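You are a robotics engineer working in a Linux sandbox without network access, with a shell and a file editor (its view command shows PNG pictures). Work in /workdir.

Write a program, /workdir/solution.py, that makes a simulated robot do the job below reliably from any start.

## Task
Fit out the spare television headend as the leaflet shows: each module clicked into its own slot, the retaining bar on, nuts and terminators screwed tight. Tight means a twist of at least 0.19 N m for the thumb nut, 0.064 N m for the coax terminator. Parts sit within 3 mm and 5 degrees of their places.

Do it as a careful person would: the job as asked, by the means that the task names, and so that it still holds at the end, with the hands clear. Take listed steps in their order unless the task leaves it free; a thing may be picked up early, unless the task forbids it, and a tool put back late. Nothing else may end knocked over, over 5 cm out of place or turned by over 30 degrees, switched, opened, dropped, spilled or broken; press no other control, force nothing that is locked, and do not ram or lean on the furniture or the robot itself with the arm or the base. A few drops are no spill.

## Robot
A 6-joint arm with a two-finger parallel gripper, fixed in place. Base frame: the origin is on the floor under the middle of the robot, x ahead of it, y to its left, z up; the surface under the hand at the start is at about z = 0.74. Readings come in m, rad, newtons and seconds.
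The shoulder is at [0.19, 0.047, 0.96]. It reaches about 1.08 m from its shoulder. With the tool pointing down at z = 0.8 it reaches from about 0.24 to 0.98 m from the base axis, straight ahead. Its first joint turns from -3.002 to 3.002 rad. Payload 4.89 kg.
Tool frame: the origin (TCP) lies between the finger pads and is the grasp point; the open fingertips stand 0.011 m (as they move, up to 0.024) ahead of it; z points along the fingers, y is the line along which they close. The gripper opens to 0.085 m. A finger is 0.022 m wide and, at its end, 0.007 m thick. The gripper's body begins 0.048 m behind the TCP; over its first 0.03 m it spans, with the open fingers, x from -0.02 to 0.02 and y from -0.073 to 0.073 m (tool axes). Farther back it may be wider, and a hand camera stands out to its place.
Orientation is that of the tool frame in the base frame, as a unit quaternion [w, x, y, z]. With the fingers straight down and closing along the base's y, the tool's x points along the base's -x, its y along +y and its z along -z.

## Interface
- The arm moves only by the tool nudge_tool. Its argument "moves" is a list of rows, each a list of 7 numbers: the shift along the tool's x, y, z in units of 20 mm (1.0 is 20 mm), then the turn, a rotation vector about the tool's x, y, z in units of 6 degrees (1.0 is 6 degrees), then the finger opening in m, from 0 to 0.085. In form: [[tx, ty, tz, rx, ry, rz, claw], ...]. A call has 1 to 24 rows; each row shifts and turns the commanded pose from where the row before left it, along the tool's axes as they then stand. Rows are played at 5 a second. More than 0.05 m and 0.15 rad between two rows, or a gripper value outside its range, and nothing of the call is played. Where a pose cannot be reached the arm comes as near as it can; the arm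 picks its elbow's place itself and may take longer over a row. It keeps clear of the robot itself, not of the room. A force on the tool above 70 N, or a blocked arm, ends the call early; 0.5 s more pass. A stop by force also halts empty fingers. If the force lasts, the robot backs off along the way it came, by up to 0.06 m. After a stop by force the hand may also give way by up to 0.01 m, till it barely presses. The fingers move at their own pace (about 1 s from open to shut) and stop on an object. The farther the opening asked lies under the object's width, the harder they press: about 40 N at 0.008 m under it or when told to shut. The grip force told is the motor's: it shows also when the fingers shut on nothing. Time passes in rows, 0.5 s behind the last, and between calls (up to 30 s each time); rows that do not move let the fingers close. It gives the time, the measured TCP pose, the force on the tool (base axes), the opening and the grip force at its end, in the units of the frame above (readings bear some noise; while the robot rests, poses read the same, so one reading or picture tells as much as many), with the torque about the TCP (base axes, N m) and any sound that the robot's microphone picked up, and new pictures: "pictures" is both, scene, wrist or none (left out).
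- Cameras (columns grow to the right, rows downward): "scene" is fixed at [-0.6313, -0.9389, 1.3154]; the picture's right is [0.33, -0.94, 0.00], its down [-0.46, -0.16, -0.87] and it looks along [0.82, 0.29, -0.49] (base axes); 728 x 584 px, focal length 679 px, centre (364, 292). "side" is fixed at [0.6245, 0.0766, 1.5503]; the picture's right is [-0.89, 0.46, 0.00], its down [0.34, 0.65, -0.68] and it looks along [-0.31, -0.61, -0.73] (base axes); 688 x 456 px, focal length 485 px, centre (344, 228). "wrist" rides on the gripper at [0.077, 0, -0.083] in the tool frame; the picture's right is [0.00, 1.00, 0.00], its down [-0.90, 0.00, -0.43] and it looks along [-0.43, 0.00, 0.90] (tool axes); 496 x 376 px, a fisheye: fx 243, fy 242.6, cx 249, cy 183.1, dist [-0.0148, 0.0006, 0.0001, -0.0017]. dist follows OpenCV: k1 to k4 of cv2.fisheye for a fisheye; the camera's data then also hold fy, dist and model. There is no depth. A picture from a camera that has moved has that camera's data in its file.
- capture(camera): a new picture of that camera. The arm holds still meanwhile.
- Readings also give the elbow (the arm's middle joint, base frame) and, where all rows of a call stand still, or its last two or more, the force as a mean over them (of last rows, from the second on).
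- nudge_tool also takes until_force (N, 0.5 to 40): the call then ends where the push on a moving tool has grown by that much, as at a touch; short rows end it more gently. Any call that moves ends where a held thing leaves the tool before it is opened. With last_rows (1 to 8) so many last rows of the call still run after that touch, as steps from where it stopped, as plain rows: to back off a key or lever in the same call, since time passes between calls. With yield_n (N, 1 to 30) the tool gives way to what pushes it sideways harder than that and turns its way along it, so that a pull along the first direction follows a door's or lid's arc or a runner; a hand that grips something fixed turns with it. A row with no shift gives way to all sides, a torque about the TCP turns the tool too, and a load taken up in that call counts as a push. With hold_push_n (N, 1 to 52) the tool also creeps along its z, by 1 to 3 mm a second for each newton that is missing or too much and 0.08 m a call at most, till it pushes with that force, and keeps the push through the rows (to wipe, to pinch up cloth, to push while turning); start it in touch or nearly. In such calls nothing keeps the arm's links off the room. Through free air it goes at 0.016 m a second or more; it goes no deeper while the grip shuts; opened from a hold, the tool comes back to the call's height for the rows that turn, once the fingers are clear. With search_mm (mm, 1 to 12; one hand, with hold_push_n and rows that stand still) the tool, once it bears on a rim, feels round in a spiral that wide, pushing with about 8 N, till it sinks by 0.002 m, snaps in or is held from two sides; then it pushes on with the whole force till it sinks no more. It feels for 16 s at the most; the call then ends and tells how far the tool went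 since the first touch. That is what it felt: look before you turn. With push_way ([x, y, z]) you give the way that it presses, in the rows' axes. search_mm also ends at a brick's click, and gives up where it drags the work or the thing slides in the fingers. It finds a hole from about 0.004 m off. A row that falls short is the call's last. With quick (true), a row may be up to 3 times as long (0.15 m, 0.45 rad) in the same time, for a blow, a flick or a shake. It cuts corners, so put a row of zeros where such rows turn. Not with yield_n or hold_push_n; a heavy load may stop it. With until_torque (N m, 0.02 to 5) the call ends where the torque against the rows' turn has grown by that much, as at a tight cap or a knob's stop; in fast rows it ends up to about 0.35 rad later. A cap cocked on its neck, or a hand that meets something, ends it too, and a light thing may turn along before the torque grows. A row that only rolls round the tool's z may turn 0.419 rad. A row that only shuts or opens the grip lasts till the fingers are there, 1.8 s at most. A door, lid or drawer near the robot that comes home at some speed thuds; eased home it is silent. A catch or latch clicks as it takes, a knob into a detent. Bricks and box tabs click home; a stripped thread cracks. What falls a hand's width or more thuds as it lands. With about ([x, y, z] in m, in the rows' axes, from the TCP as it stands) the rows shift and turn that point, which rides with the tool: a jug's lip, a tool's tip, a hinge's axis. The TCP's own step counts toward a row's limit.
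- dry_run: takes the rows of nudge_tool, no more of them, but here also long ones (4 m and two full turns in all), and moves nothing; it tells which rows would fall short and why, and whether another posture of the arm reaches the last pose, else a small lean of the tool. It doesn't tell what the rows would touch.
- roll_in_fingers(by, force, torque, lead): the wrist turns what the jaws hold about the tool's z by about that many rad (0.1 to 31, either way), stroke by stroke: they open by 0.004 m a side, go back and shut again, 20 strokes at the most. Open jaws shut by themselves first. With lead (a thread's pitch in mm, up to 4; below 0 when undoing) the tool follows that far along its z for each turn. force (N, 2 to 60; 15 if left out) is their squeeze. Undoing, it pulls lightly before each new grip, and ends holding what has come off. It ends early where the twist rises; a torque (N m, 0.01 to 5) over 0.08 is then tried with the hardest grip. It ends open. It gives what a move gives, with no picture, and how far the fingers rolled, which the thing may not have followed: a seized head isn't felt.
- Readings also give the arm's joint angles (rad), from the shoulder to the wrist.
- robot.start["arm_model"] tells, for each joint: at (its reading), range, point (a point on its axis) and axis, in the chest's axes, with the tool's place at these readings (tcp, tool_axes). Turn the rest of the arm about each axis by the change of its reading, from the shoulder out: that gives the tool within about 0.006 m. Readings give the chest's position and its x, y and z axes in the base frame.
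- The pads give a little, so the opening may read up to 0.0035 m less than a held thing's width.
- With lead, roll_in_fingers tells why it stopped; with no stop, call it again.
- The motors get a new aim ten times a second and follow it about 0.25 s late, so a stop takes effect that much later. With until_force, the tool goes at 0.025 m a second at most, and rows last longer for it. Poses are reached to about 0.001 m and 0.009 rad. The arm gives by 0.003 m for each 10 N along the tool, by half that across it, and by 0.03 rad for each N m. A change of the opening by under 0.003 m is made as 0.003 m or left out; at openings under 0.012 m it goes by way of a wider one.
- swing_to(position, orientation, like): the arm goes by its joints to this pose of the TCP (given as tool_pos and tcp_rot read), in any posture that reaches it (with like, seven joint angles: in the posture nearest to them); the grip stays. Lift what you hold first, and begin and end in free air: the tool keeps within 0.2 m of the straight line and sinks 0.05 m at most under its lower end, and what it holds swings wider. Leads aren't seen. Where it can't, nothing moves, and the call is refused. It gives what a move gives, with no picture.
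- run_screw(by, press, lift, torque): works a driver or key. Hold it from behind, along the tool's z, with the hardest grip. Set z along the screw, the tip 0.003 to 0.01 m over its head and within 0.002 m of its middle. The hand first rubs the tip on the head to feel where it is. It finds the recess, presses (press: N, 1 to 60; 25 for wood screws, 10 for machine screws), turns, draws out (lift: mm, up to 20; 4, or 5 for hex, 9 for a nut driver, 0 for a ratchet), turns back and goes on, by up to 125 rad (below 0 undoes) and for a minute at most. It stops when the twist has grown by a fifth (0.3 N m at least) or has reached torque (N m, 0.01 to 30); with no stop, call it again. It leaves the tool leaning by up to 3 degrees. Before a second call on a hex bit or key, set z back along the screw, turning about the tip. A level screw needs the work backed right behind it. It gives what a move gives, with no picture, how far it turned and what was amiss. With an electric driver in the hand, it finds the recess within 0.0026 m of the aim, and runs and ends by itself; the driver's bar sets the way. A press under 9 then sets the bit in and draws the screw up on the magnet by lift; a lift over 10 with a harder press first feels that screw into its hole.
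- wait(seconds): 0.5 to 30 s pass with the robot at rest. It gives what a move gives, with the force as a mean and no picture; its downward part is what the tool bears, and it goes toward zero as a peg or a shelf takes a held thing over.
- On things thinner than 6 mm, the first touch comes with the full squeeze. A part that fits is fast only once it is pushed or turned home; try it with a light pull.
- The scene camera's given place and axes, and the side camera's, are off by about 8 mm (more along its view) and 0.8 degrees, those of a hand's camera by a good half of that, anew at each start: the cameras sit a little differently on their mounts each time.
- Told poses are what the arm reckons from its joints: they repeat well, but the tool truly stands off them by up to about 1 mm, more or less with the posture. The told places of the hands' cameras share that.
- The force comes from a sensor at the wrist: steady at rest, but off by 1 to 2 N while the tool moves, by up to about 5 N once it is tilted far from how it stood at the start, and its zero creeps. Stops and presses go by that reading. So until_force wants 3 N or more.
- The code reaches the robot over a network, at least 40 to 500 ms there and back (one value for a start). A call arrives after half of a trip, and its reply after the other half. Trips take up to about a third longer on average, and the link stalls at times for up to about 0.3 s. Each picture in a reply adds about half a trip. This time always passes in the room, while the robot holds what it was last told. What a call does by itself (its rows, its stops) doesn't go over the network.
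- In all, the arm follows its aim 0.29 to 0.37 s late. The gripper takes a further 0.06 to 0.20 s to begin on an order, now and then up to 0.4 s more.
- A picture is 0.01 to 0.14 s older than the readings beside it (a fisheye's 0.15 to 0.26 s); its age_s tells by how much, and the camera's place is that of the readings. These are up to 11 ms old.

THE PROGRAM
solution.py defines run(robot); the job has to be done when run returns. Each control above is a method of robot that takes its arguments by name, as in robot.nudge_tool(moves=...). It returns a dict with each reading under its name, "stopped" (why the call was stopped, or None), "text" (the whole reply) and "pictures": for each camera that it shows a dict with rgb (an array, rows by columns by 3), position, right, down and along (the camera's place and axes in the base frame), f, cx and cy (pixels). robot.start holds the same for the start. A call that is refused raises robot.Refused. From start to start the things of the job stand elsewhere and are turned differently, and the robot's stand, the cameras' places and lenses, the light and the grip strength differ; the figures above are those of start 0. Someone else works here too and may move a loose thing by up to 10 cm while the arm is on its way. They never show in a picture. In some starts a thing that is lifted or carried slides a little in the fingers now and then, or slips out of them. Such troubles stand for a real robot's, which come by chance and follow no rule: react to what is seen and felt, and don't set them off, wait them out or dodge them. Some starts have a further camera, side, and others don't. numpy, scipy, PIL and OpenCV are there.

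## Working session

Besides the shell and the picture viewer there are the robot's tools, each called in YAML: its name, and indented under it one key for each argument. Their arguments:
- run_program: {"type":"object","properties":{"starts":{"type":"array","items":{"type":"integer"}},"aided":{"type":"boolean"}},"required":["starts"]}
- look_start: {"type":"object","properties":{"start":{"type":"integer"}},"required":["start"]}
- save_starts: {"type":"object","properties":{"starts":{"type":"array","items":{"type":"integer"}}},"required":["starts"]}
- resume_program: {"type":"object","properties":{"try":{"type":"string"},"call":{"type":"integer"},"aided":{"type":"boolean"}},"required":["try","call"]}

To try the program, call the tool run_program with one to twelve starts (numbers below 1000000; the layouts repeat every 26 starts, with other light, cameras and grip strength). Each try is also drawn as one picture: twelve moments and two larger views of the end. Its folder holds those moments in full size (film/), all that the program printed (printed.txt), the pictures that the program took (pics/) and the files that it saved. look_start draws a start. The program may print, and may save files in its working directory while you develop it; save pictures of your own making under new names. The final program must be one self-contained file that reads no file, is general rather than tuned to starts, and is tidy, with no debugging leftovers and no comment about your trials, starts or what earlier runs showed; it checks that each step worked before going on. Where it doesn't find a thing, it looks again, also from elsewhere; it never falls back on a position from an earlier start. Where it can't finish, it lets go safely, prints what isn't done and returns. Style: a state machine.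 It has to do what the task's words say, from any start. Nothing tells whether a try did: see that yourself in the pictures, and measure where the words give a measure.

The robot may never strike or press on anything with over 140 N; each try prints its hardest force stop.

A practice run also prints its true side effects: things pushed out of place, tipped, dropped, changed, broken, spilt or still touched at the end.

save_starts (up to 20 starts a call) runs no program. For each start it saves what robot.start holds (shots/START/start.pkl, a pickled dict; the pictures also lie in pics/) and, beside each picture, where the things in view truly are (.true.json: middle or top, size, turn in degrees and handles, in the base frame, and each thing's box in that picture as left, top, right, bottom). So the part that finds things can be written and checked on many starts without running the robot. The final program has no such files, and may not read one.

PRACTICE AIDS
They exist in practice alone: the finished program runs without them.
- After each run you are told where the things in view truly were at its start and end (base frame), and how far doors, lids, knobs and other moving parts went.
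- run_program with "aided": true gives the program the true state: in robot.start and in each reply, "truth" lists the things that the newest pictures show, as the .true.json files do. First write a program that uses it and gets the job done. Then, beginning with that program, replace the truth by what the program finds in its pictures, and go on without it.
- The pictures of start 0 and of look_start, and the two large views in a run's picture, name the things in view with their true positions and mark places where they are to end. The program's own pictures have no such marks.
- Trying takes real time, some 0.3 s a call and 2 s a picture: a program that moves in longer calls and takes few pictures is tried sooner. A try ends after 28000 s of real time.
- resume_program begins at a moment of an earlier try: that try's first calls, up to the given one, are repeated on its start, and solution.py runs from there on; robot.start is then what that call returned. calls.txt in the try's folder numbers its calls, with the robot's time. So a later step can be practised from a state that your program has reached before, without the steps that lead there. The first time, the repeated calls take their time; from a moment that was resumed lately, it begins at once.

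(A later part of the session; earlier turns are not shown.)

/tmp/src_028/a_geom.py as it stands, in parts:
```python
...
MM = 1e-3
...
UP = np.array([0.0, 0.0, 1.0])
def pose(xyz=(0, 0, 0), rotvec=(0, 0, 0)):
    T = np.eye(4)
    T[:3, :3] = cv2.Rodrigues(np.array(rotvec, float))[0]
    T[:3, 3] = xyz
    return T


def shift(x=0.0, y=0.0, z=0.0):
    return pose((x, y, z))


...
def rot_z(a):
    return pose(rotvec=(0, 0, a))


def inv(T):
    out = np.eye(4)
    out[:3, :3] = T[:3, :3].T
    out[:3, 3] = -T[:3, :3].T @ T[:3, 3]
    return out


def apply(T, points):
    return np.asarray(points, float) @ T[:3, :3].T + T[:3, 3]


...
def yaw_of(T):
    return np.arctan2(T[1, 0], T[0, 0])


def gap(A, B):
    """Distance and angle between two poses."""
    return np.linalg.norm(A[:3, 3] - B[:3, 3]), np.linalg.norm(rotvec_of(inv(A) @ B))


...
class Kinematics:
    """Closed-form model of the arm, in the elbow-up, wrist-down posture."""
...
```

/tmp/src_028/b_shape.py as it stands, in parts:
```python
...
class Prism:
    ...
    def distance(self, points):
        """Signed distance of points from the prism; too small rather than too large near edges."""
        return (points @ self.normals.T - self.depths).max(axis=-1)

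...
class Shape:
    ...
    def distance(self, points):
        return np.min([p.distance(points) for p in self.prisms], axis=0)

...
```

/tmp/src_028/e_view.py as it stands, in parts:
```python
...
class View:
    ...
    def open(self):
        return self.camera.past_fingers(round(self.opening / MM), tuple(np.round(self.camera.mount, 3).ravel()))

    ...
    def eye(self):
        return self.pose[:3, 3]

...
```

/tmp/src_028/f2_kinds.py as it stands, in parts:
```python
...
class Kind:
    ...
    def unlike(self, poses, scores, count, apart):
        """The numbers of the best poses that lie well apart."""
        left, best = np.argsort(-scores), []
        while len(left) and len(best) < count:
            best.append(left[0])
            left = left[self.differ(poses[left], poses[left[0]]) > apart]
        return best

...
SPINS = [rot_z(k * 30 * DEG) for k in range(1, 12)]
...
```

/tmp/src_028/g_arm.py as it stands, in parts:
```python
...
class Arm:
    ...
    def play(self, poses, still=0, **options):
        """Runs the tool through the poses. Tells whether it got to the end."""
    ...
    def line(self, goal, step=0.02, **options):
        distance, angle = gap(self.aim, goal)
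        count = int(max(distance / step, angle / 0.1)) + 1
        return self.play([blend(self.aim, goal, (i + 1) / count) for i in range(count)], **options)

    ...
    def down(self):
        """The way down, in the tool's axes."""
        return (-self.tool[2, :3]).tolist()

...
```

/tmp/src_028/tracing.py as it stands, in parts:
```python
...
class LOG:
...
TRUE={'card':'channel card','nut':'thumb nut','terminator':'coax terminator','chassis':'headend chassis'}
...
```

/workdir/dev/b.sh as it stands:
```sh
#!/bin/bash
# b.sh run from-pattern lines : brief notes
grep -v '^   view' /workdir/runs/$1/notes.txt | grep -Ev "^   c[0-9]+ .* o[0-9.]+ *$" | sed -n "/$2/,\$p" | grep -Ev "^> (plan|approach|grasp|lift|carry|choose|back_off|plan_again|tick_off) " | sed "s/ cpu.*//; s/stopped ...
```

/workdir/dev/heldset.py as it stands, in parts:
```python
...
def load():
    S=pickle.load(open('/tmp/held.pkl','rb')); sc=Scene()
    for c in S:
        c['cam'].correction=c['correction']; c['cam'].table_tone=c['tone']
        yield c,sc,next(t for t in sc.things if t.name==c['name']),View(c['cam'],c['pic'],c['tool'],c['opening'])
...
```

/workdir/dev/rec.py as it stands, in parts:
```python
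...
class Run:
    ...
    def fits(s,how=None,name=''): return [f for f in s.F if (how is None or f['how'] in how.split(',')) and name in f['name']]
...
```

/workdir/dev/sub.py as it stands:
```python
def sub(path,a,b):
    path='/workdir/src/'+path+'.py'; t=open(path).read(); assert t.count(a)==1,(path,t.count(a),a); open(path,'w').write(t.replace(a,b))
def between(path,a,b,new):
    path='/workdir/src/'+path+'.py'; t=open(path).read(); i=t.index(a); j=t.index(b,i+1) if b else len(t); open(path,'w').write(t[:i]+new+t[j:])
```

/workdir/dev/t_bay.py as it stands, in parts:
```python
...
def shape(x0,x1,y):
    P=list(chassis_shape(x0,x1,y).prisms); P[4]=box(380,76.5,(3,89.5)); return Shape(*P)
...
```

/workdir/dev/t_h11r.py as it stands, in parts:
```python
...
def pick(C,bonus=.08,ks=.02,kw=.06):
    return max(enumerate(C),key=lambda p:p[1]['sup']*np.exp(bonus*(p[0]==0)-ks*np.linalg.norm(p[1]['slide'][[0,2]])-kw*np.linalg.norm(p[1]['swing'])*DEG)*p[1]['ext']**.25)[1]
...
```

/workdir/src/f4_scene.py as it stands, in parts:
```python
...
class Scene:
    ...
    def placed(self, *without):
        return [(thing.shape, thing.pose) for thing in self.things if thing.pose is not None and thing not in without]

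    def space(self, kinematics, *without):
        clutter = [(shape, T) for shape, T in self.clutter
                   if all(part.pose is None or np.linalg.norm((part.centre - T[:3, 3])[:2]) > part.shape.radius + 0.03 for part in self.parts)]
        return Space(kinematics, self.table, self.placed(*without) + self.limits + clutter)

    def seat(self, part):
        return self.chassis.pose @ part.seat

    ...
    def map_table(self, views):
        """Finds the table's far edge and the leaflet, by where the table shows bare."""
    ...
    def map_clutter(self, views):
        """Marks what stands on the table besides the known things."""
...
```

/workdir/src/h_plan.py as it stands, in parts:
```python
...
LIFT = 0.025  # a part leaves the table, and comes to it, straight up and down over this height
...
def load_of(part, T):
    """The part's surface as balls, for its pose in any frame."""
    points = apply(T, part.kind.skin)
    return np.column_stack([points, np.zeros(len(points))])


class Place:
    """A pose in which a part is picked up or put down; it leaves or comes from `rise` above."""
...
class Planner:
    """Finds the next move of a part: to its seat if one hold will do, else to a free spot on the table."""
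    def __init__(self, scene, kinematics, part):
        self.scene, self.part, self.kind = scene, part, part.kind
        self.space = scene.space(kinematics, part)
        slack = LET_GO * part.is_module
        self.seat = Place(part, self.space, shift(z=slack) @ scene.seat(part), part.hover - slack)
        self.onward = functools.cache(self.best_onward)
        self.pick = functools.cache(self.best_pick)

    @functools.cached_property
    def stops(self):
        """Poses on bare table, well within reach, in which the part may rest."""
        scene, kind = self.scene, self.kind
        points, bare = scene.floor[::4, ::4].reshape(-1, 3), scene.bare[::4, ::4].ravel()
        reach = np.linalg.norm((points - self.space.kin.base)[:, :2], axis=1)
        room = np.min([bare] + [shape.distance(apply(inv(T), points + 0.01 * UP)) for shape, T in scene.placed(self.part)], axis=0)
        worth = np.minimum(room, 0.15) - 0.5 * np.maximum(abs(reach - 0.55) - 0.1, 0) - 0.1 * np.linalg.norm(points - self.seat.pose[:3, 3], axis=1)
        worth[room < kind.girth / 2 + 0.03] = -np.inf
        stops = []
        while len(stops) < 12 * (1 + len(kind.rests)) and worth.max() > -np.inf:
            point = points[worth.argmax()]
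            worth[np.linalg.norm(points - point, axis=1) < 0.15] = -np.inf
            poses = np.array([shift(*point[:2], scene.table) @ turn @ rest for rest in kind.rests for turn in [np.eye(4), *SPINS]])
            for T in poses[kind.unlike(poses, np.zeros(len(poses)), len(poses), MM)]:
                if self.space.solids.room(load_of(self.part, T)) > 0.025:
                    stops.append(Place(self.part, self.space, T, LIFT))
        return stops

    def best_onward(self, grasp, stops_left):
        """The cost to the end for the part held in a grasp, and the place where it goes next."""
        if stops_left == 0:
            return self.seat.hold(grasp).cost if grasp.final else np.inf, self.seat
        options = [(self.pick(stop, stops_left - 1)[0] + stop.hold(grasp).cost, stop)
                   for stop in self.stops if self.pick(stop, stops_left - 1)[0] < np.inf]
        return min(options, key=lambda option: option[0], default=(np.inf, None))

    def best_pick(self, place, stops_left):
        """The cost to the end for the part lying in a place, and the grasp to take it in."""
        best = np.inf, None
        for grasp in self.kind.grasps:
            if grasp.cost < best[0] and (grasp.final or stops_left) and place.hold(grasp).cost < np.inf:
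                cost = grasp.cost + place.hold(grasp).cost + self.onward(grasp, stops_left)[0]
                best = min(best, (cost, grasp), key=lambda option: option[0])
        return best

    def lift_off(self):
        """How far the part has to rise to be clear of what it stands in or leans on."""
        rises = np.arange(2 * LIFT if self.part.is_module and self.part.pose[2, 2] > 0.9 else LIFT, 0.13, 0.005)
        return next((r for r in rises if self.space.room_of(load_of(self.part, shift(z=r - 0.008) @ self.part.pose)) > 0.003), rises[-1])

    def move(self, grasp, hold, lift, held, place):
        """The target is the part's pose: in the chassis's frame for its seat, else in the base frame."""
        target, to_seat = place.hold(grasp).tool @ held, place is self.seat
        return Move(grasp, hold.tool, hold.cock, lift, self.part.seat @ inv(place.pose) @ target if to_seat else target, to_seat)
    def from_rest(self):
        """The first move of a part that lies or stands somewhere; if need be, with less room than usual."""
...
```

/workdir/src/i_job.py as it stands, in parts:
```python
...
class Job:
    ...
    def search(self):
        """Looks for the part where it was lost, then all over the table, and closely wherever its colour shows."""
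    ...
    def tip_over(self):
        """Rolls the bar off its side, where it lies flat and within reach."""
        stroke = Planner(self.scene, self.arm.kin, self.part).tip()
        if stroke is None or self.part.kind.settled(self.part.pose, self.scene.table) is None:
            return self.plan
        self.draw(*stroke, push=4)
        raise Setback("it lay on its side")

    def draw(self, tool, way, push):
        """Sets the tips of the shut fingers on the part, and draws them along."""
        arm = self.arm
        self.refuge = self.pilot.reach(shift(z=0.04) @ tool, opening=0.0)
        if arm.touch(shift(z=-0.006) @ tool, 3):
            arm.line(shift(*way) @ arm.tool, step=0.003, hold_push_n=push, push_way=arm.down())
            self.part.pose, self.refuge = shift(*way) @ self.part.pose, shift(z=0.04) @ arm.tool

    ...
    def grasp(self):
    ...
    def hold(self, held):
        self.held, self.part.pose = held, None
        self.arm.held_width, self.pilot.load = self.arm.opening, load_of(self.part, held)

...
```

run_program:
  starts: [146,147,148,149]
  aided: true

```text
start 146: the program ran to its end; ended at 218 s after 58 calls; force stops 0; side effects: none; picture: runs/029_start146/film.png
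truly, at the start (base frame, m): retaining bar middle [0.535, -0.61, 0.747], turned -132.0 degrees; power module middle [0.016, -0.665, 0.763], turned 94.0 degrees; fan module middle [-0.043, -0.926, 0.758], turned 11.0 degrees; channel card middle [0.625, -0.315, 0.799], turned -112.0 degrees; channel card middle [0.506, -0.316, 0.799], turned -112.0 degrees; channel card middle [0.642, -0.273, 0.799], turned -112.0 degrees; channel card middle [0.558, -0.188, 0.799], turned -112.0 degrees; channel card middle [0.607, -0.358, 0.799], turned -112.0 degrees; channel card middle [0.541, -0.231, 0.799], turned -112.0 degrees; blank filler middle [0.279, -0.411, 0.752], turned 145.0 degrees; thumb nut middle [0.124, -0.531, 0.748], turned 90.0 degrees; thumb nut middle [0.256, -0.979, 0.748], turned -70.0 degrees; coax terminator middle [0.194, -0.629, 0.747], turned 81.0 degrees; coax terminator middle [0.312, -0.956, 0.747], turned -127.0 degrees; headend chassis middle [0.368, -0.58, 0.799], turned -135.0 degrees
truly, at the end (base frame, m): retaining bar middle [0.355, -0.531, 0.843], turned -135.0 degrees; power module middle [0.016, -0.665, 0.763], turned 94.0 degrees; fan module middle [-0.043, -0.926, 0.758], turned 11.0 degrees; channel card middle [0.625, -0.315, 0.799], turned -112.0 degrees; channel card middle [0.506, -0.316, 0.799], turned -112.0 degrees; channel card middle [0.642, -0.273, 0.799], turned -112.0 degrees; channel card middle [0.558, -0.188, 0.799], turned -112.0 degrees; channel card middle [0.607, -0.358, 0.799], turned -112.0 degrees; channel card middle [0.541, -0.231, 0.799], turned -112.0 degrees; blank filler middle [0.279, -0.411, 0.752], turned 145.0 degrees; thumb nut middle [0.124, -0.531, 0.748], turned 90.0 degrees; thumb nut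 middle [0.256, -0.979, 0.748], turned -70.0 degrees; coax terminator middle [0.194, -0.629, 0.747], turned 81.0 degrees; coax terminator middle [0.312, -0.956, 0.747], turned -127.0 degrees; headend chassis middle [0.368, -0.58, 0.799], turned -135.0 degrees; card stand middle [0.585, -0.274, 0.758], turned -112.0 degrees
retaining bar: it lay on its side
Not done: power module, orange card, blue card, white card, green card, purple card, yellow card, blank filler, fan module, left thumb nut, right thumb nut, front terminator, rear terminator

start 147: the program ran to its end; ended at 263 s after 78 calls; force stops 0; side effects: none; picture: runs/029_start147/film.png
truly, at the start (base frame, m): retaining bar middle [0.424, -0.45, 0.747], turned 39.0 degrees; power module middle [0.208, -0.624, 0.763], turned -107.0 degrees; fan module middle [0.063, -0.808, 0.758], turned 152.0 degrees; channel card middle [0.75, -0.458, 0.799], turned -135.0 degrees; channel card middle [0.639, -0.413, 0.799], turned -135.0 degrees; channel card middle [0.782, -0.425, 0.799], turned -135.0 degrees; channel card middle [0.737, -0.315, 0.799], turned -135.0 degrees; channel card middle [0.717, -0.491, 0.799], turned -135.0 degrees; channel card middle [0.704, -0.348, 0.799], turned -135.0 degrees; blank filler middle [0.627, -0.615, 0.752], turned -156.0 degrees; thumb nut middle [0.202, -0.919, 0.748], turned 74.0 degrees; thumb nut middle [0.13, -0.739, 0.748], turned 43.0 degrees; coax terminator middle [0.34, -0.961, 0.747], turned 26.0 degrees; coax terminator middle [0.454, -0.928, 0.747], turned 173.0 degrees; module stand middle [0.278, -0.84, 0.758], turned -135.0 degrees
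truly, at the end (base frame, m): retaining bar middle [0.426, -0.531, 0.843], turned 45.0 degrees; power module middle [0.208, -0.624, 0.763], turned -107.0 degrees; fan module middle [0.063, -0.808, 0.758], turned 152.0 degrees; channel card middle [0.75, -0.458, 0.799], turned -135.0 degrees; channel card middle [0.639, -0.413, 0.799], turned -135.0 degrees; channel card middle [0.782, -0.425, 0.799], turned -135.0 degrees; channel card middle [0.737, -0.315, 0.799], turned -135.0 degrees; channel card middle [0.717, -0.491, 0.799], turned -135.0 degrees; channel card middle [0.704, -0.348, 0.799], turned -135.0 degrees; blank filler middle [0.627, -0.615, 0.752], turned -156.0 degrees; thumb nut middle [0.202, -0.919, 0.748], turned 74.0 degrees; thumb nut middle [0.13, -0.739, 0.748], turned 43.0 degrees; coax terminator middle [0.34, -0.961, 0.747], turned 26.0 degrees; coax terminator middle [0.454, -0.928, 0.747], turned 173.0 degrees; headend chassis middle [0.439, -0.58, 0.799], turned -135.0 degrees; card stand middle [0.728, -0.404, 0.758], turned -135.0 degrees
retaining bar: it lay on its side
retaining bar: it is not where it was
Not done: power module, orange card, blue card, white card, green card, purple card, yellow card, blank filler, fan module, left thumb nut, right thumb nut, front terminator, rear terminator

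start 148: the program ran to its end; ended at 255 s after 66 calls; force stops 0; side effects: none; picture: runs/029_start148/film.png
truly, at the start (base frame, m): retaining bar middle [0.351, -0.51, 0.747], turned 59.0 degrees; power module middle [0.486, -0.828, 0.763], turned 155.0 degrees; fan module middle [0.172, -1.02, 0.758], turned 100.0 degrees; channel card middle [0.741, -0.449, 0.799], turned -125.0 degrees; channel card middle [0.624, -0.424, 0.799], turned -125.0 degrees; channel card middle [0.767, -0.411, 0.799], turned -125.0 degrees; channel card middle [0.703, -0.31, 0.799], turned -125.0 degrees; channel card middle [0.715, -0.487, 0.799], turned -125.0 degrees; channel card middle [0.677, -0.348, 0.799], turned -125.0 degrees; blank filler middle [0.407, -0.461, 0.763], turned -26.0 degrees; thumb nut middle [0.149, -0.864, 0.748], turned 1.0 degrees; thumb nut middle [0.202, -0.54, 0.748], turned -23.0 degrees; coax terminator middle [-0.013, -0.882, 0.747], turned -13.0 degrees; coax terminator middle [0.162, -0.803, 0.747], turned 121.0 degrees; headend chassis middle [0.438, -0.651, 0.799], turned -135.0 degrees
truly, at the end (base frame, m): retaining bar middle [0.425, -0.602, 0.843], turned -135.0 degrees; power module middle [0.486, -0.828, 0.763], turned 155.0 degrees; fan module middle [0.172, -1.02, 0.758], turned 100.0 degrees; channel card middle [0.741, -0.449, 0.799], turned -125.0 degrees; channel card middle [0.624, -0.424, 0.799], turned -125.0 degrees; channel card middle [0.767, -0.411, 0.799], turned -125.0 degrees; channel card middle [0.703, -0.31, 0.799], turned -125.0 degrees; channel card middle [0.715, -0.487, 0.799], turned -125.0 degrees; channel card middle [0.677, -0.348, 0.799], turned -125.0 degrees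; blank filler middle [0.439, -0.482, 0.752], turned 67.0 degrees; thumb nut middle [0.149, -0.864, 0.748], turned 1.0 degrees; thumb nut middle [0.202, -0.54, 0.748], turned -23.0 degrees; coax terminator middle [-0.013, -0.882, 0.747], turned -13.0 degrees; coax terminator middle [0.162, -0.803, 0.747], turned 121.0 degrees; headend chassis middle [0.438, -0.651, 0.799], turned -135.0 degrees; card stand middle [0.71, -0.4, 0.758], turned -125.0 degrees
retaining bar: it lay on its side
Not done: power module, orange card, blue card, white card, green card, purple card, yellow card, blank filler, fan module, left thumb nut, right thumb nut, front terminator, rear terminator

start 149: the program ran to its end; ended at 358 s after 102 calls; force stops 0; side effects: none; picture: runs/029_start149/film.png
truly, at the start (base frame, m): retaining bar middle [0.36, -0.533, 0.747], turned -135.0 degrees; power module middle [0.214, -0.966, 0.763], turned -54.0 degrees; fan module middle [0.15, -0.581, 0.758], turned -132.0 degrees; channel card middle [0.681, -0.372, 0.799], turned -125.0 degrees; channel card middle [0.565, -0.345, 0.799], turned -125.0 degrees; channel card middle [0.708, -0.334, 0.799], turned -125.0 degrees; channel card middle [0.645, -0.233, 0.799], turned -125.0 degrees; channel card middle [0.654, -0.409, 0.799], turned -125.0 degrees; channel card middle [0.618, -0.27, 0.799], turned -125.0 degrees; blank filler middle [0.761, -0.441, 0.752], turned -127.0 degrees; thumb nut middle [0.419, -0.822, 0.748], turned -102.0 degrees; thumb nut middle [0.304, -0.512, 0.748], turned -113.0 degrees; coax terminator middle [0.124, -0.706, 0.747], turned 93.0 degrees; coax terminator middle [0.043, -0.926, 0.747], turned 51.0 degrees; headend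 chassis middle [0.439, -0.58, 0.799], turned -135.0 degrees
truly, at the end (base frame, m): retaining bar middle [0.426, -0.53, 0.843], turned 45.0 degrees; power module middle [0.214, -0.966, 0.763], turned -54.0 degrees; fan module middle [0.15, -0.581, 0.758], turned -132.0 degrees; channel card middle [0.879, -0.204, 0.799], turned -132.0 degrees; channel card middle [0.767, -0.165, 0.799], turned -132.0 degrees; channel card middle [0.91, -0.17, 0.799], turned -132.0 degrees; channel card middle [0.859, -0.062, 0.799], turned -132.0 degrees; channel card middle [0.849, -0.238, 0.799], turned -132.0 degrees; channel card middle [0.828, -0.096, 0.799], turned -132.0 degrees; blank filler middle [0.775, -0.447, 0.752], turned -145.0 degrees; thumb nut middle [0.419, -0.822, 0.748], turned -102.0 degrees; thumb nut middle [0.304, -0.512, 0.748], turned -113.0 degrees; coax terminator middle [0.124, -0.706, 0.747], turned 93.0 degrees; coax terminator middle [0.043, -0.926, 0.747], turned 51.0 degrees; headend chassis middle [0.439, -0.58, 0.799], turned -135.0 degrees; leaflet middle [0.72, -0.75, 0.873], turned -134.0 degrees
retaining bar: it lay on its side
retaining bar: the hand could not get at it
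retaining bar: it slipped out of the fingers
retaining bar: it slipped out of the fingers
Not done: power module, orange card, blue card, white card, green card, purple card, yellow card, blank filler, fan module, left thumb nut, right thumb nut, front terminator, rear terminator
```

```bash
cd /workdir; for s in 146 147 148; do echo == $s; dev/b.sh 029_start$s '^> tip_over' 11; done; echo == 149;  dev/b.sh 029_start149 '^> tip_over' 70
```

```text
== 146
> tip_over retaining bar t143
   c33 p[546.5,-620.3,793.0] d[-0.3,-0.6,-0.8] F[0.6,0.2,0.1] o0.0 {uf3}  
   c34 p[545.9,-619.7,778.0] d[-1.0,-0.0,5.0] F[-0.9,0.4,-0.1] o0.0 {uf3} STOP 
   c35 p[558.3,-630.1,775.1] d[0.5,0.3,-2.9] F[0.1,0.5,0.3] o0.0 {'hold_push_n': 4}  
!! retaining bar: it lay on its side
   c36 p[558.4,-630.6,815.0] d[0.1,-0.5,-0.1] F[-0.1,0.4,-0.4] o0.0 {uf25}  
> inspect retaining bar t163
  follow retaining bar 0.04 at[-95,155,5] tilt1 moved 3.2 TRUE[-10.4,10.3,1.2]
  find retaining bar 0.89 at[-96,140,6] tilt0 moved 16.0 TRUE[-0.6,-1.5,-0.1]
  holes 1.82 -0.1
  level retaining bar 1.00 at[-96,140,7] tilt0 moved 0.0 TRUE[-0.6,-1.2,-0.9]
== 147
> tip_over retaining bar t138
   c33 p[412.6,-436.5,794.1] d[-0.4,0.4,0.1] F[-0.1,-0.5,0.7] o0.0 {uf3}  
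   c34 p[412.8,-436.9,778.2] d[-0.3,0.1,5.0] F[0.0,-0.7,0.6] o0.0 {uf3} STOP 
   c35 p[402.2,-424.0,774.2] d[-0.4,0.5,-4.0] F[0.4,-0.7,0.3] o0.0 {'hold_push_n': 4}  
!! retaining bar: it lay on its side
   c36 p[402.2,-423.8,814.0] d[0.0,0.2,-0.2] F[-0.3,-0.9,-0.6] o0.0 {uf25}  
> inspect retaining bar t157
  follow retaining bar 0.04 at[-84,-117,5] tilt0 moved 2.9 TRUE[8.9,-13.5,0.4]
  find retaining bar 0.87 at[-94,-101,6] tilt0 moved 21.3 TRUE[-9.5,-9.1,-0.2]
!! retaining bar: it is not where it was
   c40 p[376.1,-433.7,910.8] d[-0.2,0.5,-0.0] F[-0.4,-0.1,-0.2] o0.0852 {uf25}  
== 148
> tip_over retaining bar t166
   c38 p[363.2,-517.7,792.8] d[-0.1,0.2,-0.3] F[-0.4,-0.8,0.0] o0.0 {uf3}  
   c39 p[363.0,-517.5,777.3] d[-0.3,0.4,5.0] F[-0.2,0.1,0.2] o0.0 {uf3} STOP 
   c40 p[376.9,-526.2,773.9] d[0.2,-0.4,-3.4] F[-0.5,-0.1,0.0] o0.0 {'hold_push_n': 4}  
!! retaining bar: it lay on its side
   c41 p[377.0,-525.9,814.4] d[0.1,0.3,0.5] F[0.0,-0.3,-0.7] o0.0 {uf25}  
> inspect retaining bar t186
  follow retaining bar 0.08 at[-42,-147,6] tilt0 moved 2.2 TRUE[-12.2,6.7,0.9]
  find retaining bar 0.83 at[-30,-160,6] tilt0 moved 18.3 TRUE[5.3,6.4,0.5]
  holes 3.04 7.5
  level retaining bar 1.00 at[-37,-162,7] tilt0 moved 0.0 TRUE[1.1,-0.4,-0.2]
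== 149
> tip_over retaining bar t146
   c33 p[347.6,-524.5,793.7] d[0.1,-0.4,0.1] F[-0.1,0.0,0.2] o0.0 {uf3}  
   c34 p[347.4,-524.3,777.9] d[-0.2,-0.3,5.1] F[-0.1,0.4,0.9] o0.0 {uf3} STOP 
   c35 p[336.6,-513.3,774.5] d[0.6,-0.3,-3.4] F[0.6,-0.4,0.0] o0.0 {'hold_push_n': 4}  
!! retaining bar: it lay on its side
   c36 p[335.6,-512.5,814.5] d[-1.0,0.8,0.0] F[0.5,-0.3,-1.5] o0.0 {uf25}  
> inspect retaining bar t164
  follow retaining bar 0.27 at[25,-104,5] tilt0 moved 2.3 TRUE[12.6,-8.4,0.9]
  find retaining bar 0.91 at[23,-88,6] tilt0 moved 16.5 TRUE[0.8,1.7,-0.2]
  holes 2.02 0.0
  level retaining bar 1.00 at[24,-88,7] tilt0 moved 0.0 TRUE[1.0,2.0,-0.7]
> drag retaining bar t174
   c42 p[359.0,-535.1,793.2] d[0.0,-0.1,-0.4] F[0.5,0.2,0.3] o0.0 {uf3}  
   c43 p[359.2,-535.2,777.7] d[0.2,-0.2,4.9] F[-0.4,0.6,0.2] o0.0 {uf3} STOP 
   c44 p[308.8,-565.4,777.7] d[1.6,-0.2,0.0] F[3.6,2.9,11.8] o0.0 {'hold_push_n': 12}  
!! retaining bar: the hand could not get at it
   c45 p[306.7,-565.3,812.7] d[-2.1,0.1,-5.0] F[0.4,0.0,-0.3] o0.0 {uf25}  
> inspect retaining bar t202
  follow retaining bar 0.87 at[79,-102,6] tilt1 moved 4.1 TRUE[-0.3,0.1,0.0]
  holes 1.60 0.0
  level retaining bar 1.00 at[79,-102,7] tilt0 moved 0.0 TRUE[0.0,-0.1,-0.7]
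  plan cost 1.92 stops 1 grasp 0 w15 lift 0.025
  confirm retaining bar 0.86 at[80,-102,7] tilt0 moved 1.5 TRUE[0.9,1.0,-0.8]
  level retaining bar 1.00 at[80,-102,7] tilt0 moved 0.0 TRUE[0.8,0.7,-0.7]
   c52 p[213.2,-660.7,767.7] d[-0.8,-0.3,-0.7] F[0.4,-0.3,0.4] o0.0336 {uf6}  
   c54 p[214.1,-660.5,792.8] d[0.1,-0.1,-0.6] F[0.4,-0.1,-0.2] o0.0053 {uf15} STOP the held thing left th
!! retaining bar: it slipped out of the fingers
   c55 p[214.3,-660.0,813.4] d[0.2,0.5,0.6] F[0.9,0.6,-0.3] o0.0345 {uf25}  
> search retaining bar t232
  follow fan module 0.88 at[205,-203,17] tilt89 moved 1.6 TRUE[0.3,0.4,0.6]
  follow right thumb nut 0.89 at[48,-142,8] tilt0 moved 0.7 TRUE[0.6,1.8,-0.4]
  find retaining bar 0.91 at[79,-101,7] tilt0 TRUE[0.1,1.0,-0.6]
> inspect retaining bar t245
  follow retaining bar 0.95 at[79,-101,8] tilt5 moved 2.4 TRUE[-0.1,0.7,-1.5]
  holes 1.02 0.0
  level retaining bar 1.00 at[79,-101,7] tilt0 moved 0.0 TRUE[0.3,0.5,-0.7]
  plan cost 1.92 stops 1 grasp 0 w15 lift 0.025
  confirm retaining bar 0.87 at[79,-101,7] tilt0 moved 0.8 TRUE[0.7,0.8,-0.9]
  level retaining bar 1.00 at[79,-101,7] tilt0 moved 0.0 TRUE[0.4,0.6,-0.7]
   c65 p[215.6,-660.8,768.3] d[0.0,-0.3,-0.1] F[0.4,0.2,0.0] o0.034 {uf6}  
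   c67 p[215.6,-660.7,793.8] d[0.0,-0.2,0.4] F[0.7,0.4,-2.4] o0.0147 {uf15}  
   c69 p[566.1,-64.6,936.8] d[0.4,-0.0,143.5] F[0.6,0.2,0.4] o0.0055  STOP the held thing left th
!! retaining bar: it slipped out of the fingers
   c70 p[566.2,-64.5,956.9] d[0.1,0.1,0.1] F[0.3,-0.3,-0.7] o0.0336 {uf25}  
> search retaining bar t284
  follow green card 0.00 at[-391,-99,59] tilt0 moved 0.0 TRUE[122.3,69.7,-0.4]
  find green card 0.00
  find retaining bar 0.90 at[-459,-192,7] tilt0 TRUE[-0.5,0.9,-0.4]
> inspect retaining bar t298
  follow retaining bar 0.89 at[-459,-192,6] tilt4 moved 1.6 TRUE[-0.3,0.6,0.6]
  holes 0.96 -0.3
  level retaining bar 1.00 at[-458,-192,7] tilt0 moved 0.0 TRUE[0.6,0.7,-0.7]
  plan cost 0.43 stops 0 grasp 10 w15 lift 0.025
  confirm retaining bar 0.93 at[-458,-191,7] tilt0 moved 1.5 TRUE[-0.4,1.5,-0.9]
  level retaining bar 1.00 at[-458,-192,7] tilt0 moved 0.0 TRUE[0.6,0.7,-0.7]
   c80 p[582.2,-88.0,768.0] d[0.2,0.3,-0.4] F[0.4,0.2,0.0] o0.034 {uf6}  
   c82 p[582.0,-87.8,793.0] d[0.0,0.5,-0.4] F[0.5,0.1,-2.0] o0.0147 {uf15}  
  held retaining bar 0.96 at[-25,-44,139] tilt0 slid[0.0,0.9,-1.2][-0.0,-0.3,-0.1] TRUE[-0.0,0.9,-2.2]
  sight chassis 1.00 at[1,0,59] tilt0 moved 1.0 TRUE[1.6,1.3,-0.9]
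> lay_bar retaining bar t333
   c86 p[463.4,-492.6,884.5] d[0.6,0.1,8.5] F[0.2,0.7,-2.3] o0.0147 {uf4} STOP 
   c87 p[465.0,-491.3,863.9] d[1.6,1.3,-20.6] F[1.5,0.8,4.7] o0.0147 {'hold_push_n': 8, 'search_mm': 4} STOP it sank and bears agai{'went': [0.0021, 0.0009, -0.0002]}
   c88 p[465.0,-491.5,863.9] d[0.0,-0.2,6.6] F[0.5,0.0,-0.3] o0.0147 {uf4} STOP 
> inspect retaining bar t350
  follow retaining bar 0.89 at[-25,-43,105] tilt3 moved 3.1 TRUE[0.6,2.2,-3.0]
  polish retaining bar 1.00 at[-25,-43,105] tilt4 moved 0.0 TRUE[0.6,2.3,-3.1]
> finish retaining bar t358
```

View /workdir/runs/029_start149/film.png

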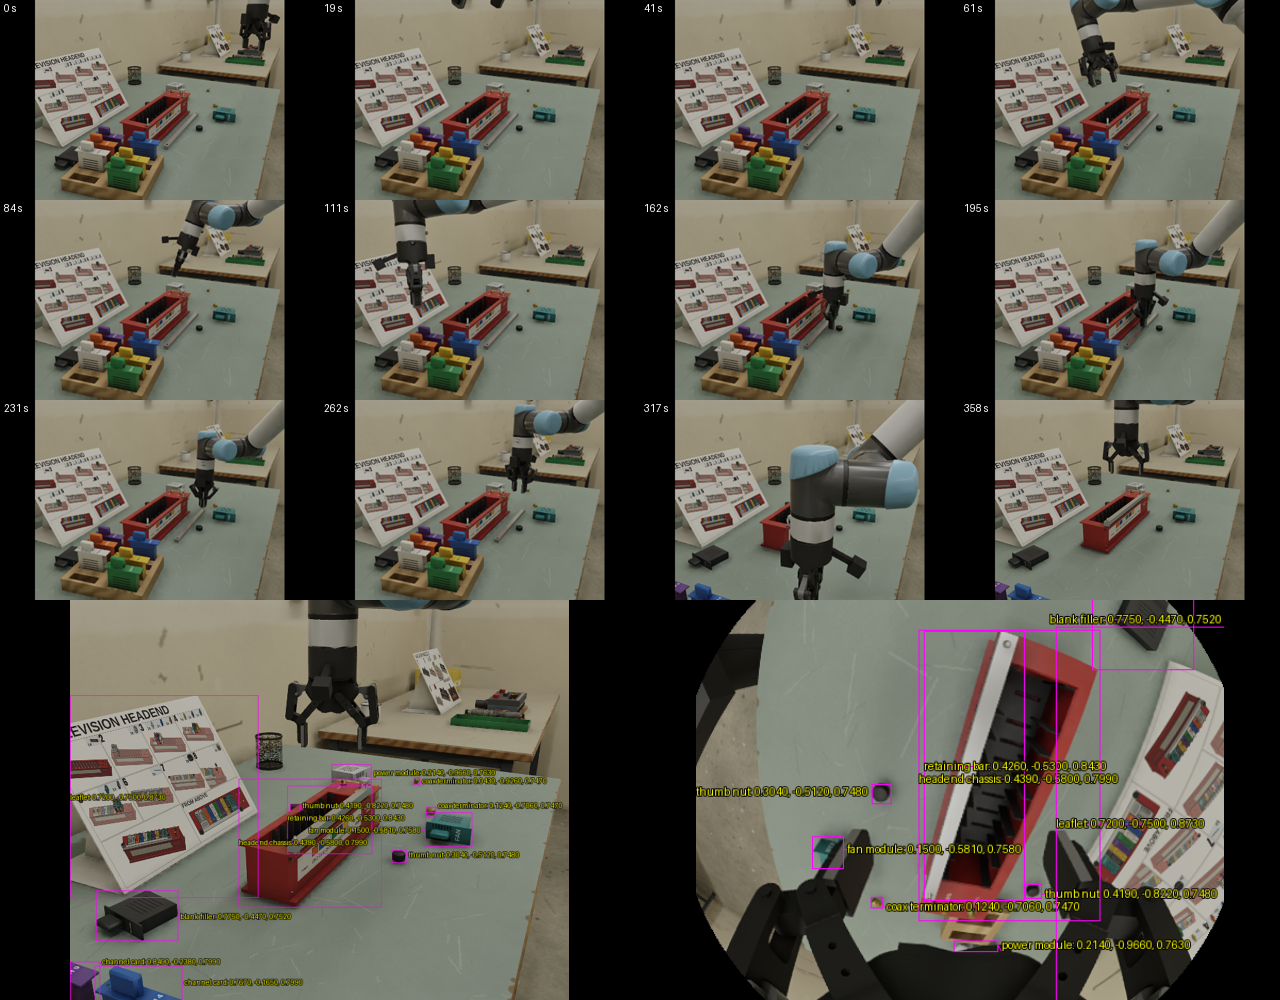

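```bash
cd /workdir; python - <<'EOF'
import glob,re
for f in sorted(glob.glob('runs/0[12]*/notes.txt')):
    L=[l.rstrip() for l in open(f) if not l.startswith('   ')]
    for i,l in enumerate(L):
        m=re.search(r'plan cost (\S+) stops (\d) grasp (\d+) w15 lift (\S+)(.*)',l)
        if m and 'retaining' in L[i-1]:
            g=int(m.group(3)); x=(-135,-95,-55,0,55,95,135)[g//5]
            if abs(x)>60 or g%5:
                at=re.search(r'at\[[^]]*\]',L[i-2]); nxt=next((k for k in L[i+1:] if k.startswith(('  held','!!'))),'')
                print(f.split('/')[1],at and at.group(0),x,(0,-15,15,-30,30)[g%5],m.group(2),m.group(5),re.sub(r'at\[.*?\]|TRUE.*','',nxt)[:90])
EOF
echo; grep -h -A1 "^> plan retaining" runs/02[357]*/notes.txt | grep "plan cost" | awk '{print $7}' | sort -n | uniq -c | tr '\n' ';'; echo; for r in runs/02[1357]*; do grep -m1 "find retaining" $r/notes.txt | grep -o 'at\[[^]]*\]'; done | sort -t, -k2 -n | uniq | tr '\n' ' '
```

```text
018_start38 at[61,-107,7] -135 -15 1    held retaining bar 0.69  tilt1 slid[0.0,0.3,-0.3][-0.1,-0.1,-0.2] 
020_start56 at[-151,101,7] -55 -15 0    held retaining bar 0.92  tilt1 slid[-0.2,-0.7,-0.1][0.1,-0.5,-0.1] 
021_start101 at[92,-111,7] -135 0 1    held retaining bar 0.74  tilt3 slid[-7.1,0.9,-2.7][-0.0,3.3,-0.1] 
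021_start90 at[61,-108,7] -135 -15 1    held retaining bar 0.92  tilt5 slid[-2.2,-0.7,1.0][0.0,4.8,0.1] 
021_start95 at[-80,-102,7] -135 0 1    held retaining bar 0.81  tilt3 slid[-5.1,0.0,-3.4][0.0,3.2,-0.0] 
021_start96 at[-25,-86,7] -55 -15 0  TIGHT !! retaining bar: there is no clear way
021_start97 at[80,-103,7] -135 0 1    held retaining bar 0.78  tilt1 slid[-6.2,-0.4,-2.8][0.0,0.7,0.0] 
021_start98 at[68,-85,7] -135 -15 1    held retaining bar 0.90  tilt4 slid[-0.9,1.0,1.2][-0.0,4.1,0.1] 
023_start108 at[-152,101,7] -55 -15 0    held retaining bar 0.99  tilt0 slid[-0.5,1.2,1.1][-0.0,-0.3,0.1] 
025_start116 at[61,-108,7] -135 -15 1    held retaining bar 0.83  tilt0 slid[1.5,1.3,0.6][-0.0,-0.3,-0.0] 
025_start121 at[-81,-102,7] -135 0 1    held retaining bar 0.69  tilt7 slid[-5.1,0.0,-4.5][0.0,7.1,0.0] 
025_start123 at[79,-104,7] -135 0 1    held retaining bar 0.80  tilt9 slid[-10.7,-0.1,0.3][0.0,8.6,0.1] 
025_start124 at[67,-85,7] -135 -15 1    held retaining bar 0.80  tilt1 slid[0.4,-0.7,0.2][-0.0,0.5,-0.1] 
027_start127 at[78,-110,7] -135 0 1    held retaining bar 0.69  tilt0 slid[-0.6,1.2,-0.1][-0.0,0.2,-0.1] 
027_start134 at[-151,101,7] -55 -15 0    held retaining bar 0.98  tilt1 slid[-0.1,0.7,-0.2][0.0,-0.4,0.2] 
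029_start147 at[-81,-102,7] -135 0 1    held retaining bar 0.66  tilt0 slid[0.8,-0.3,0.1][0.0,-0.2,0.0] 
029_start149 at[79,-102,7] -135 0 1  !! retaining bar: it slipped out of the fingers
029_start149 at[79,-101,7] -135 0 1  !! retaining bar: it slipped out of the fingers

      3 0;      2 1;     35 10;      2 11;
at[42,-262,6] at[-74,-229,6] at[-145,-218,6] at[110,-213,6] at[-73,-191,7] at[-96,-191,7] at[-103,-190,7] at[-103,-189,6] at[226,-181,6] at[225,-180,6] at[-43,-175,6] at[-43,-175,7] at[-76,-174,7] at[-76,-173,6] at[-38,-161,7] at[2,-150,7] at[3,-150,7] at[-143,-147,7] at[-56,-137,6] at[-56,-137,7] at[-12,-114,6] at[79,-110,7] at[92,-110,7] at[61,-107,7] at[-81,-102,7] at[-7,-99,7] at[-8,-99,7] at[23,-88,7] at[67,-85,7] at[-151,101,7] at[-89,140,7] at[-96,140,7] at[5,140,6] at[5,140,7] at[-49,168,6] at[-49,169,7] at[-78,174,7] at[205,191,6] at[217,192,7] at[-531,423,7] 
```

```bash
cd /workdir/dev; python - <<'EOF'
from sub import *
between('h_plan',"    @functools.cached_property\n    def stops","    def best_pick",'''    @functools.cached_property
    def stops(self):
        """Places on bare table, well within reach, where the part may rest. The bar may also just be put a little aside."""
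        scene, part, kind = self.scene, self.part, self.kind
        points, bare = scene.floor[::4, ::4].reshape(-1, 3), scene.bare[::4, ::4].ravel()
        reach = np.linalg.norm((points - self.space.kin.base)[:, :2], axis=1)
        room = np.min([bare] + [shape.distance(apply(inv(T), points + 0.01 * UP)) for shape, T in scene.placed(part)], axis=0)
        worth = np.minimum(room, 0.15) - 0.5 * np.maximum(abs(reach - 0.55) - 0.1, 0) - 0.1 * np.linalg.norm(points - self.seat.pose[:3, 3], axis=1)
        worth[room < kind.girth / 2 + 0.03] = -np.inf

        def free(poses):
            return [Place(part, self.space, T, LIFT) for T in poses if self.space.solids.room(load_of(part, T)) > 0.025]

        stops = []
        while len(stops) < 12 * (1 + len(kind.rests)) and worth.max() > -np.inf:
            point = points[worth.argmax()]
            worth[np.linalg.norm(points - point, axis=1) < 0.15] = -np.inf
            poses = np.array([shift(*point[:2], scene.table) @ turn @ rest for rest in kind.rests for turn in [np.eye(4), *SPINS]])
            stops += free(poses[kind.unlike(poses, np.zeros(len(poses)), len(poses), MM)])
        if part is scene.bar and part.pose is not None:
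            aside = points[(room > 0.04) & (np.linalg.norm(points - part.centre, axis=1) < 0.2)][::3]
            stops += free(shift(*point) @ rot_z(yaw_of(part.pose)) @ kind.rests[0] for point in aside)
        return stops

    def best_onward(self, grasp, stops_left):
        """The cost to the end for the part held in a grasp, and the place where it goes next."""
        if stops_left == 0:
            return self.seat.hold(grasp).cost if grasp.final else np.inf, self.seat
        options = [(self.pick(stop, stops_left - 1)[0] + stop.hold(grasp).cost + self.sweep(stop), stop)
                   for stop in self.stops if self.pick(stop, stops_left - 1)[0] < np.inf]
        return min(options, key=lambda option: option[0], default=(np.inf, None))

    def sweep(self, stop):
        """The cost of the way to a stop: the longer a part, the more it may hit if it sags."""
        return 0 if self.part.pose is None else 8 * self.part.shape.radius * gap(self.part.pose, stop.pose)[0]

''')
sub('i_job',"""            arm.line(shift(*way) @ arm.tool, step=0.003, hold_push_n=push, push_way=arm.down())
""","""            arm.play([], still=8, hold_push_n=push, push_way=arm.down())
            arm.line(shift(*way) @ arm.tool, step=0.002, hold_push_n=push, push_way=arm.down())
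""")
sub('i_job',"self.draw(*stroke, push=4)","self.draw(*stroke, push=6)")
EOF
cat > t_bar.py <<'EOF'
from t_way import *
import re
for run in sys.argv[1:]:
    R=Run(run); s=int(run.split('start')[1])%26
    kin=Kinematics(pickle.load(open(f'/workdir/shots/{s}/start.pkl','rb')))
    for f in R.fits('level','retaining')[:3:2]:
        sc,t,vs=R.scene(f); t.pose=f['pose']; keep={x.name:x.pose for x in sc.things}
        f0=R.fits('footprint')[0]; sc.map_table([R.V[i] for i in f0['views']])
        s1,_,_=R.scene(R.fits('follow')[1])
        for x,y in zip(sc.things,s1.things): x.pose=y.pose
        sc.map_clutter([R.V[i] for i in range(22)])
        for x in sc.things: x.pose=keep[x.name]
        C=inv(sc.chassis.pose); LOG.on='print'; t0=time.time()
        mv=Planner(sc,kin,t).from_rest(); LOG.on=False
        print(run,(apply(C,t.centre)*1e3).round(),'->',mv and (mv.to_seat or ((C@mv.target)[:3,3]*1e3).round()),f'{time.time()-t0:.1f}s')
EOF
OMP_NUM_THREADS=1 python t_bar.py 025_start116 025_start121 025_start123 025_start124 027_start127
```

```text
  plan cost 2.62 stops 1 grasp 1 w15 lift 0.025
025_start116 [  61. -108.    7.] -> [  90. -140.    7.] 8.1s
  plan cost 0.62 stops 0 grasp 10 w15 lift 0.025
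025_start116 [-571.  -40.    7.] -> True 0.2s
  plan cost 2.38 stops 1 grasp 0 w15 lift 0.025
025_start121 [ -81. -102.    7.] -> [ -30. -220.    7.] 15.7s
  plan cost 0.64 stops 0 grasp 10 w15 lift 0.025
025_start121 [ -31. -218.    7.] -> True 0.2s
025_start123 [ 22. -88.   7.] -> None 4.9s
  plan cost 2.32 stops 1 grasp 0 w15 lift 0.025
025_start123 [  80. -104.    7.] -> [ 110. -200.    7.] 11.7s
  plan cost 2.83 stops 1 grasp 1 w15 lift 0.025
025_start124 [ 67. -85.   7.] -> [  90. -280.    7.] 5.6s
  plan cost 0.63 stops 0 grasp 10 w15 lift 0.025
025_start124 [-531.  -79.    7.] -> True 0.2s
  plan cost 2.32 stops 1 grasp 0 w15 lift 0.025
027_start127 [  78. -110.    7.] -> [ -30. -220.    7.] 11.0s
  plan cost 0.63 stops 0 grasp 10 w15 lift 0.025
027_start127 [ -28. -219.    7.] -> True 0.2s
```

```bash
cd /workdir; echo '{"146":["bar","TIP"],"147":["bar","TIP"],"148":["bar","TIP"],"149":["bar"],"150":["bar"]}' > dev/cfg.json; python dev/build.py dev
```

```text
2403 lines
```

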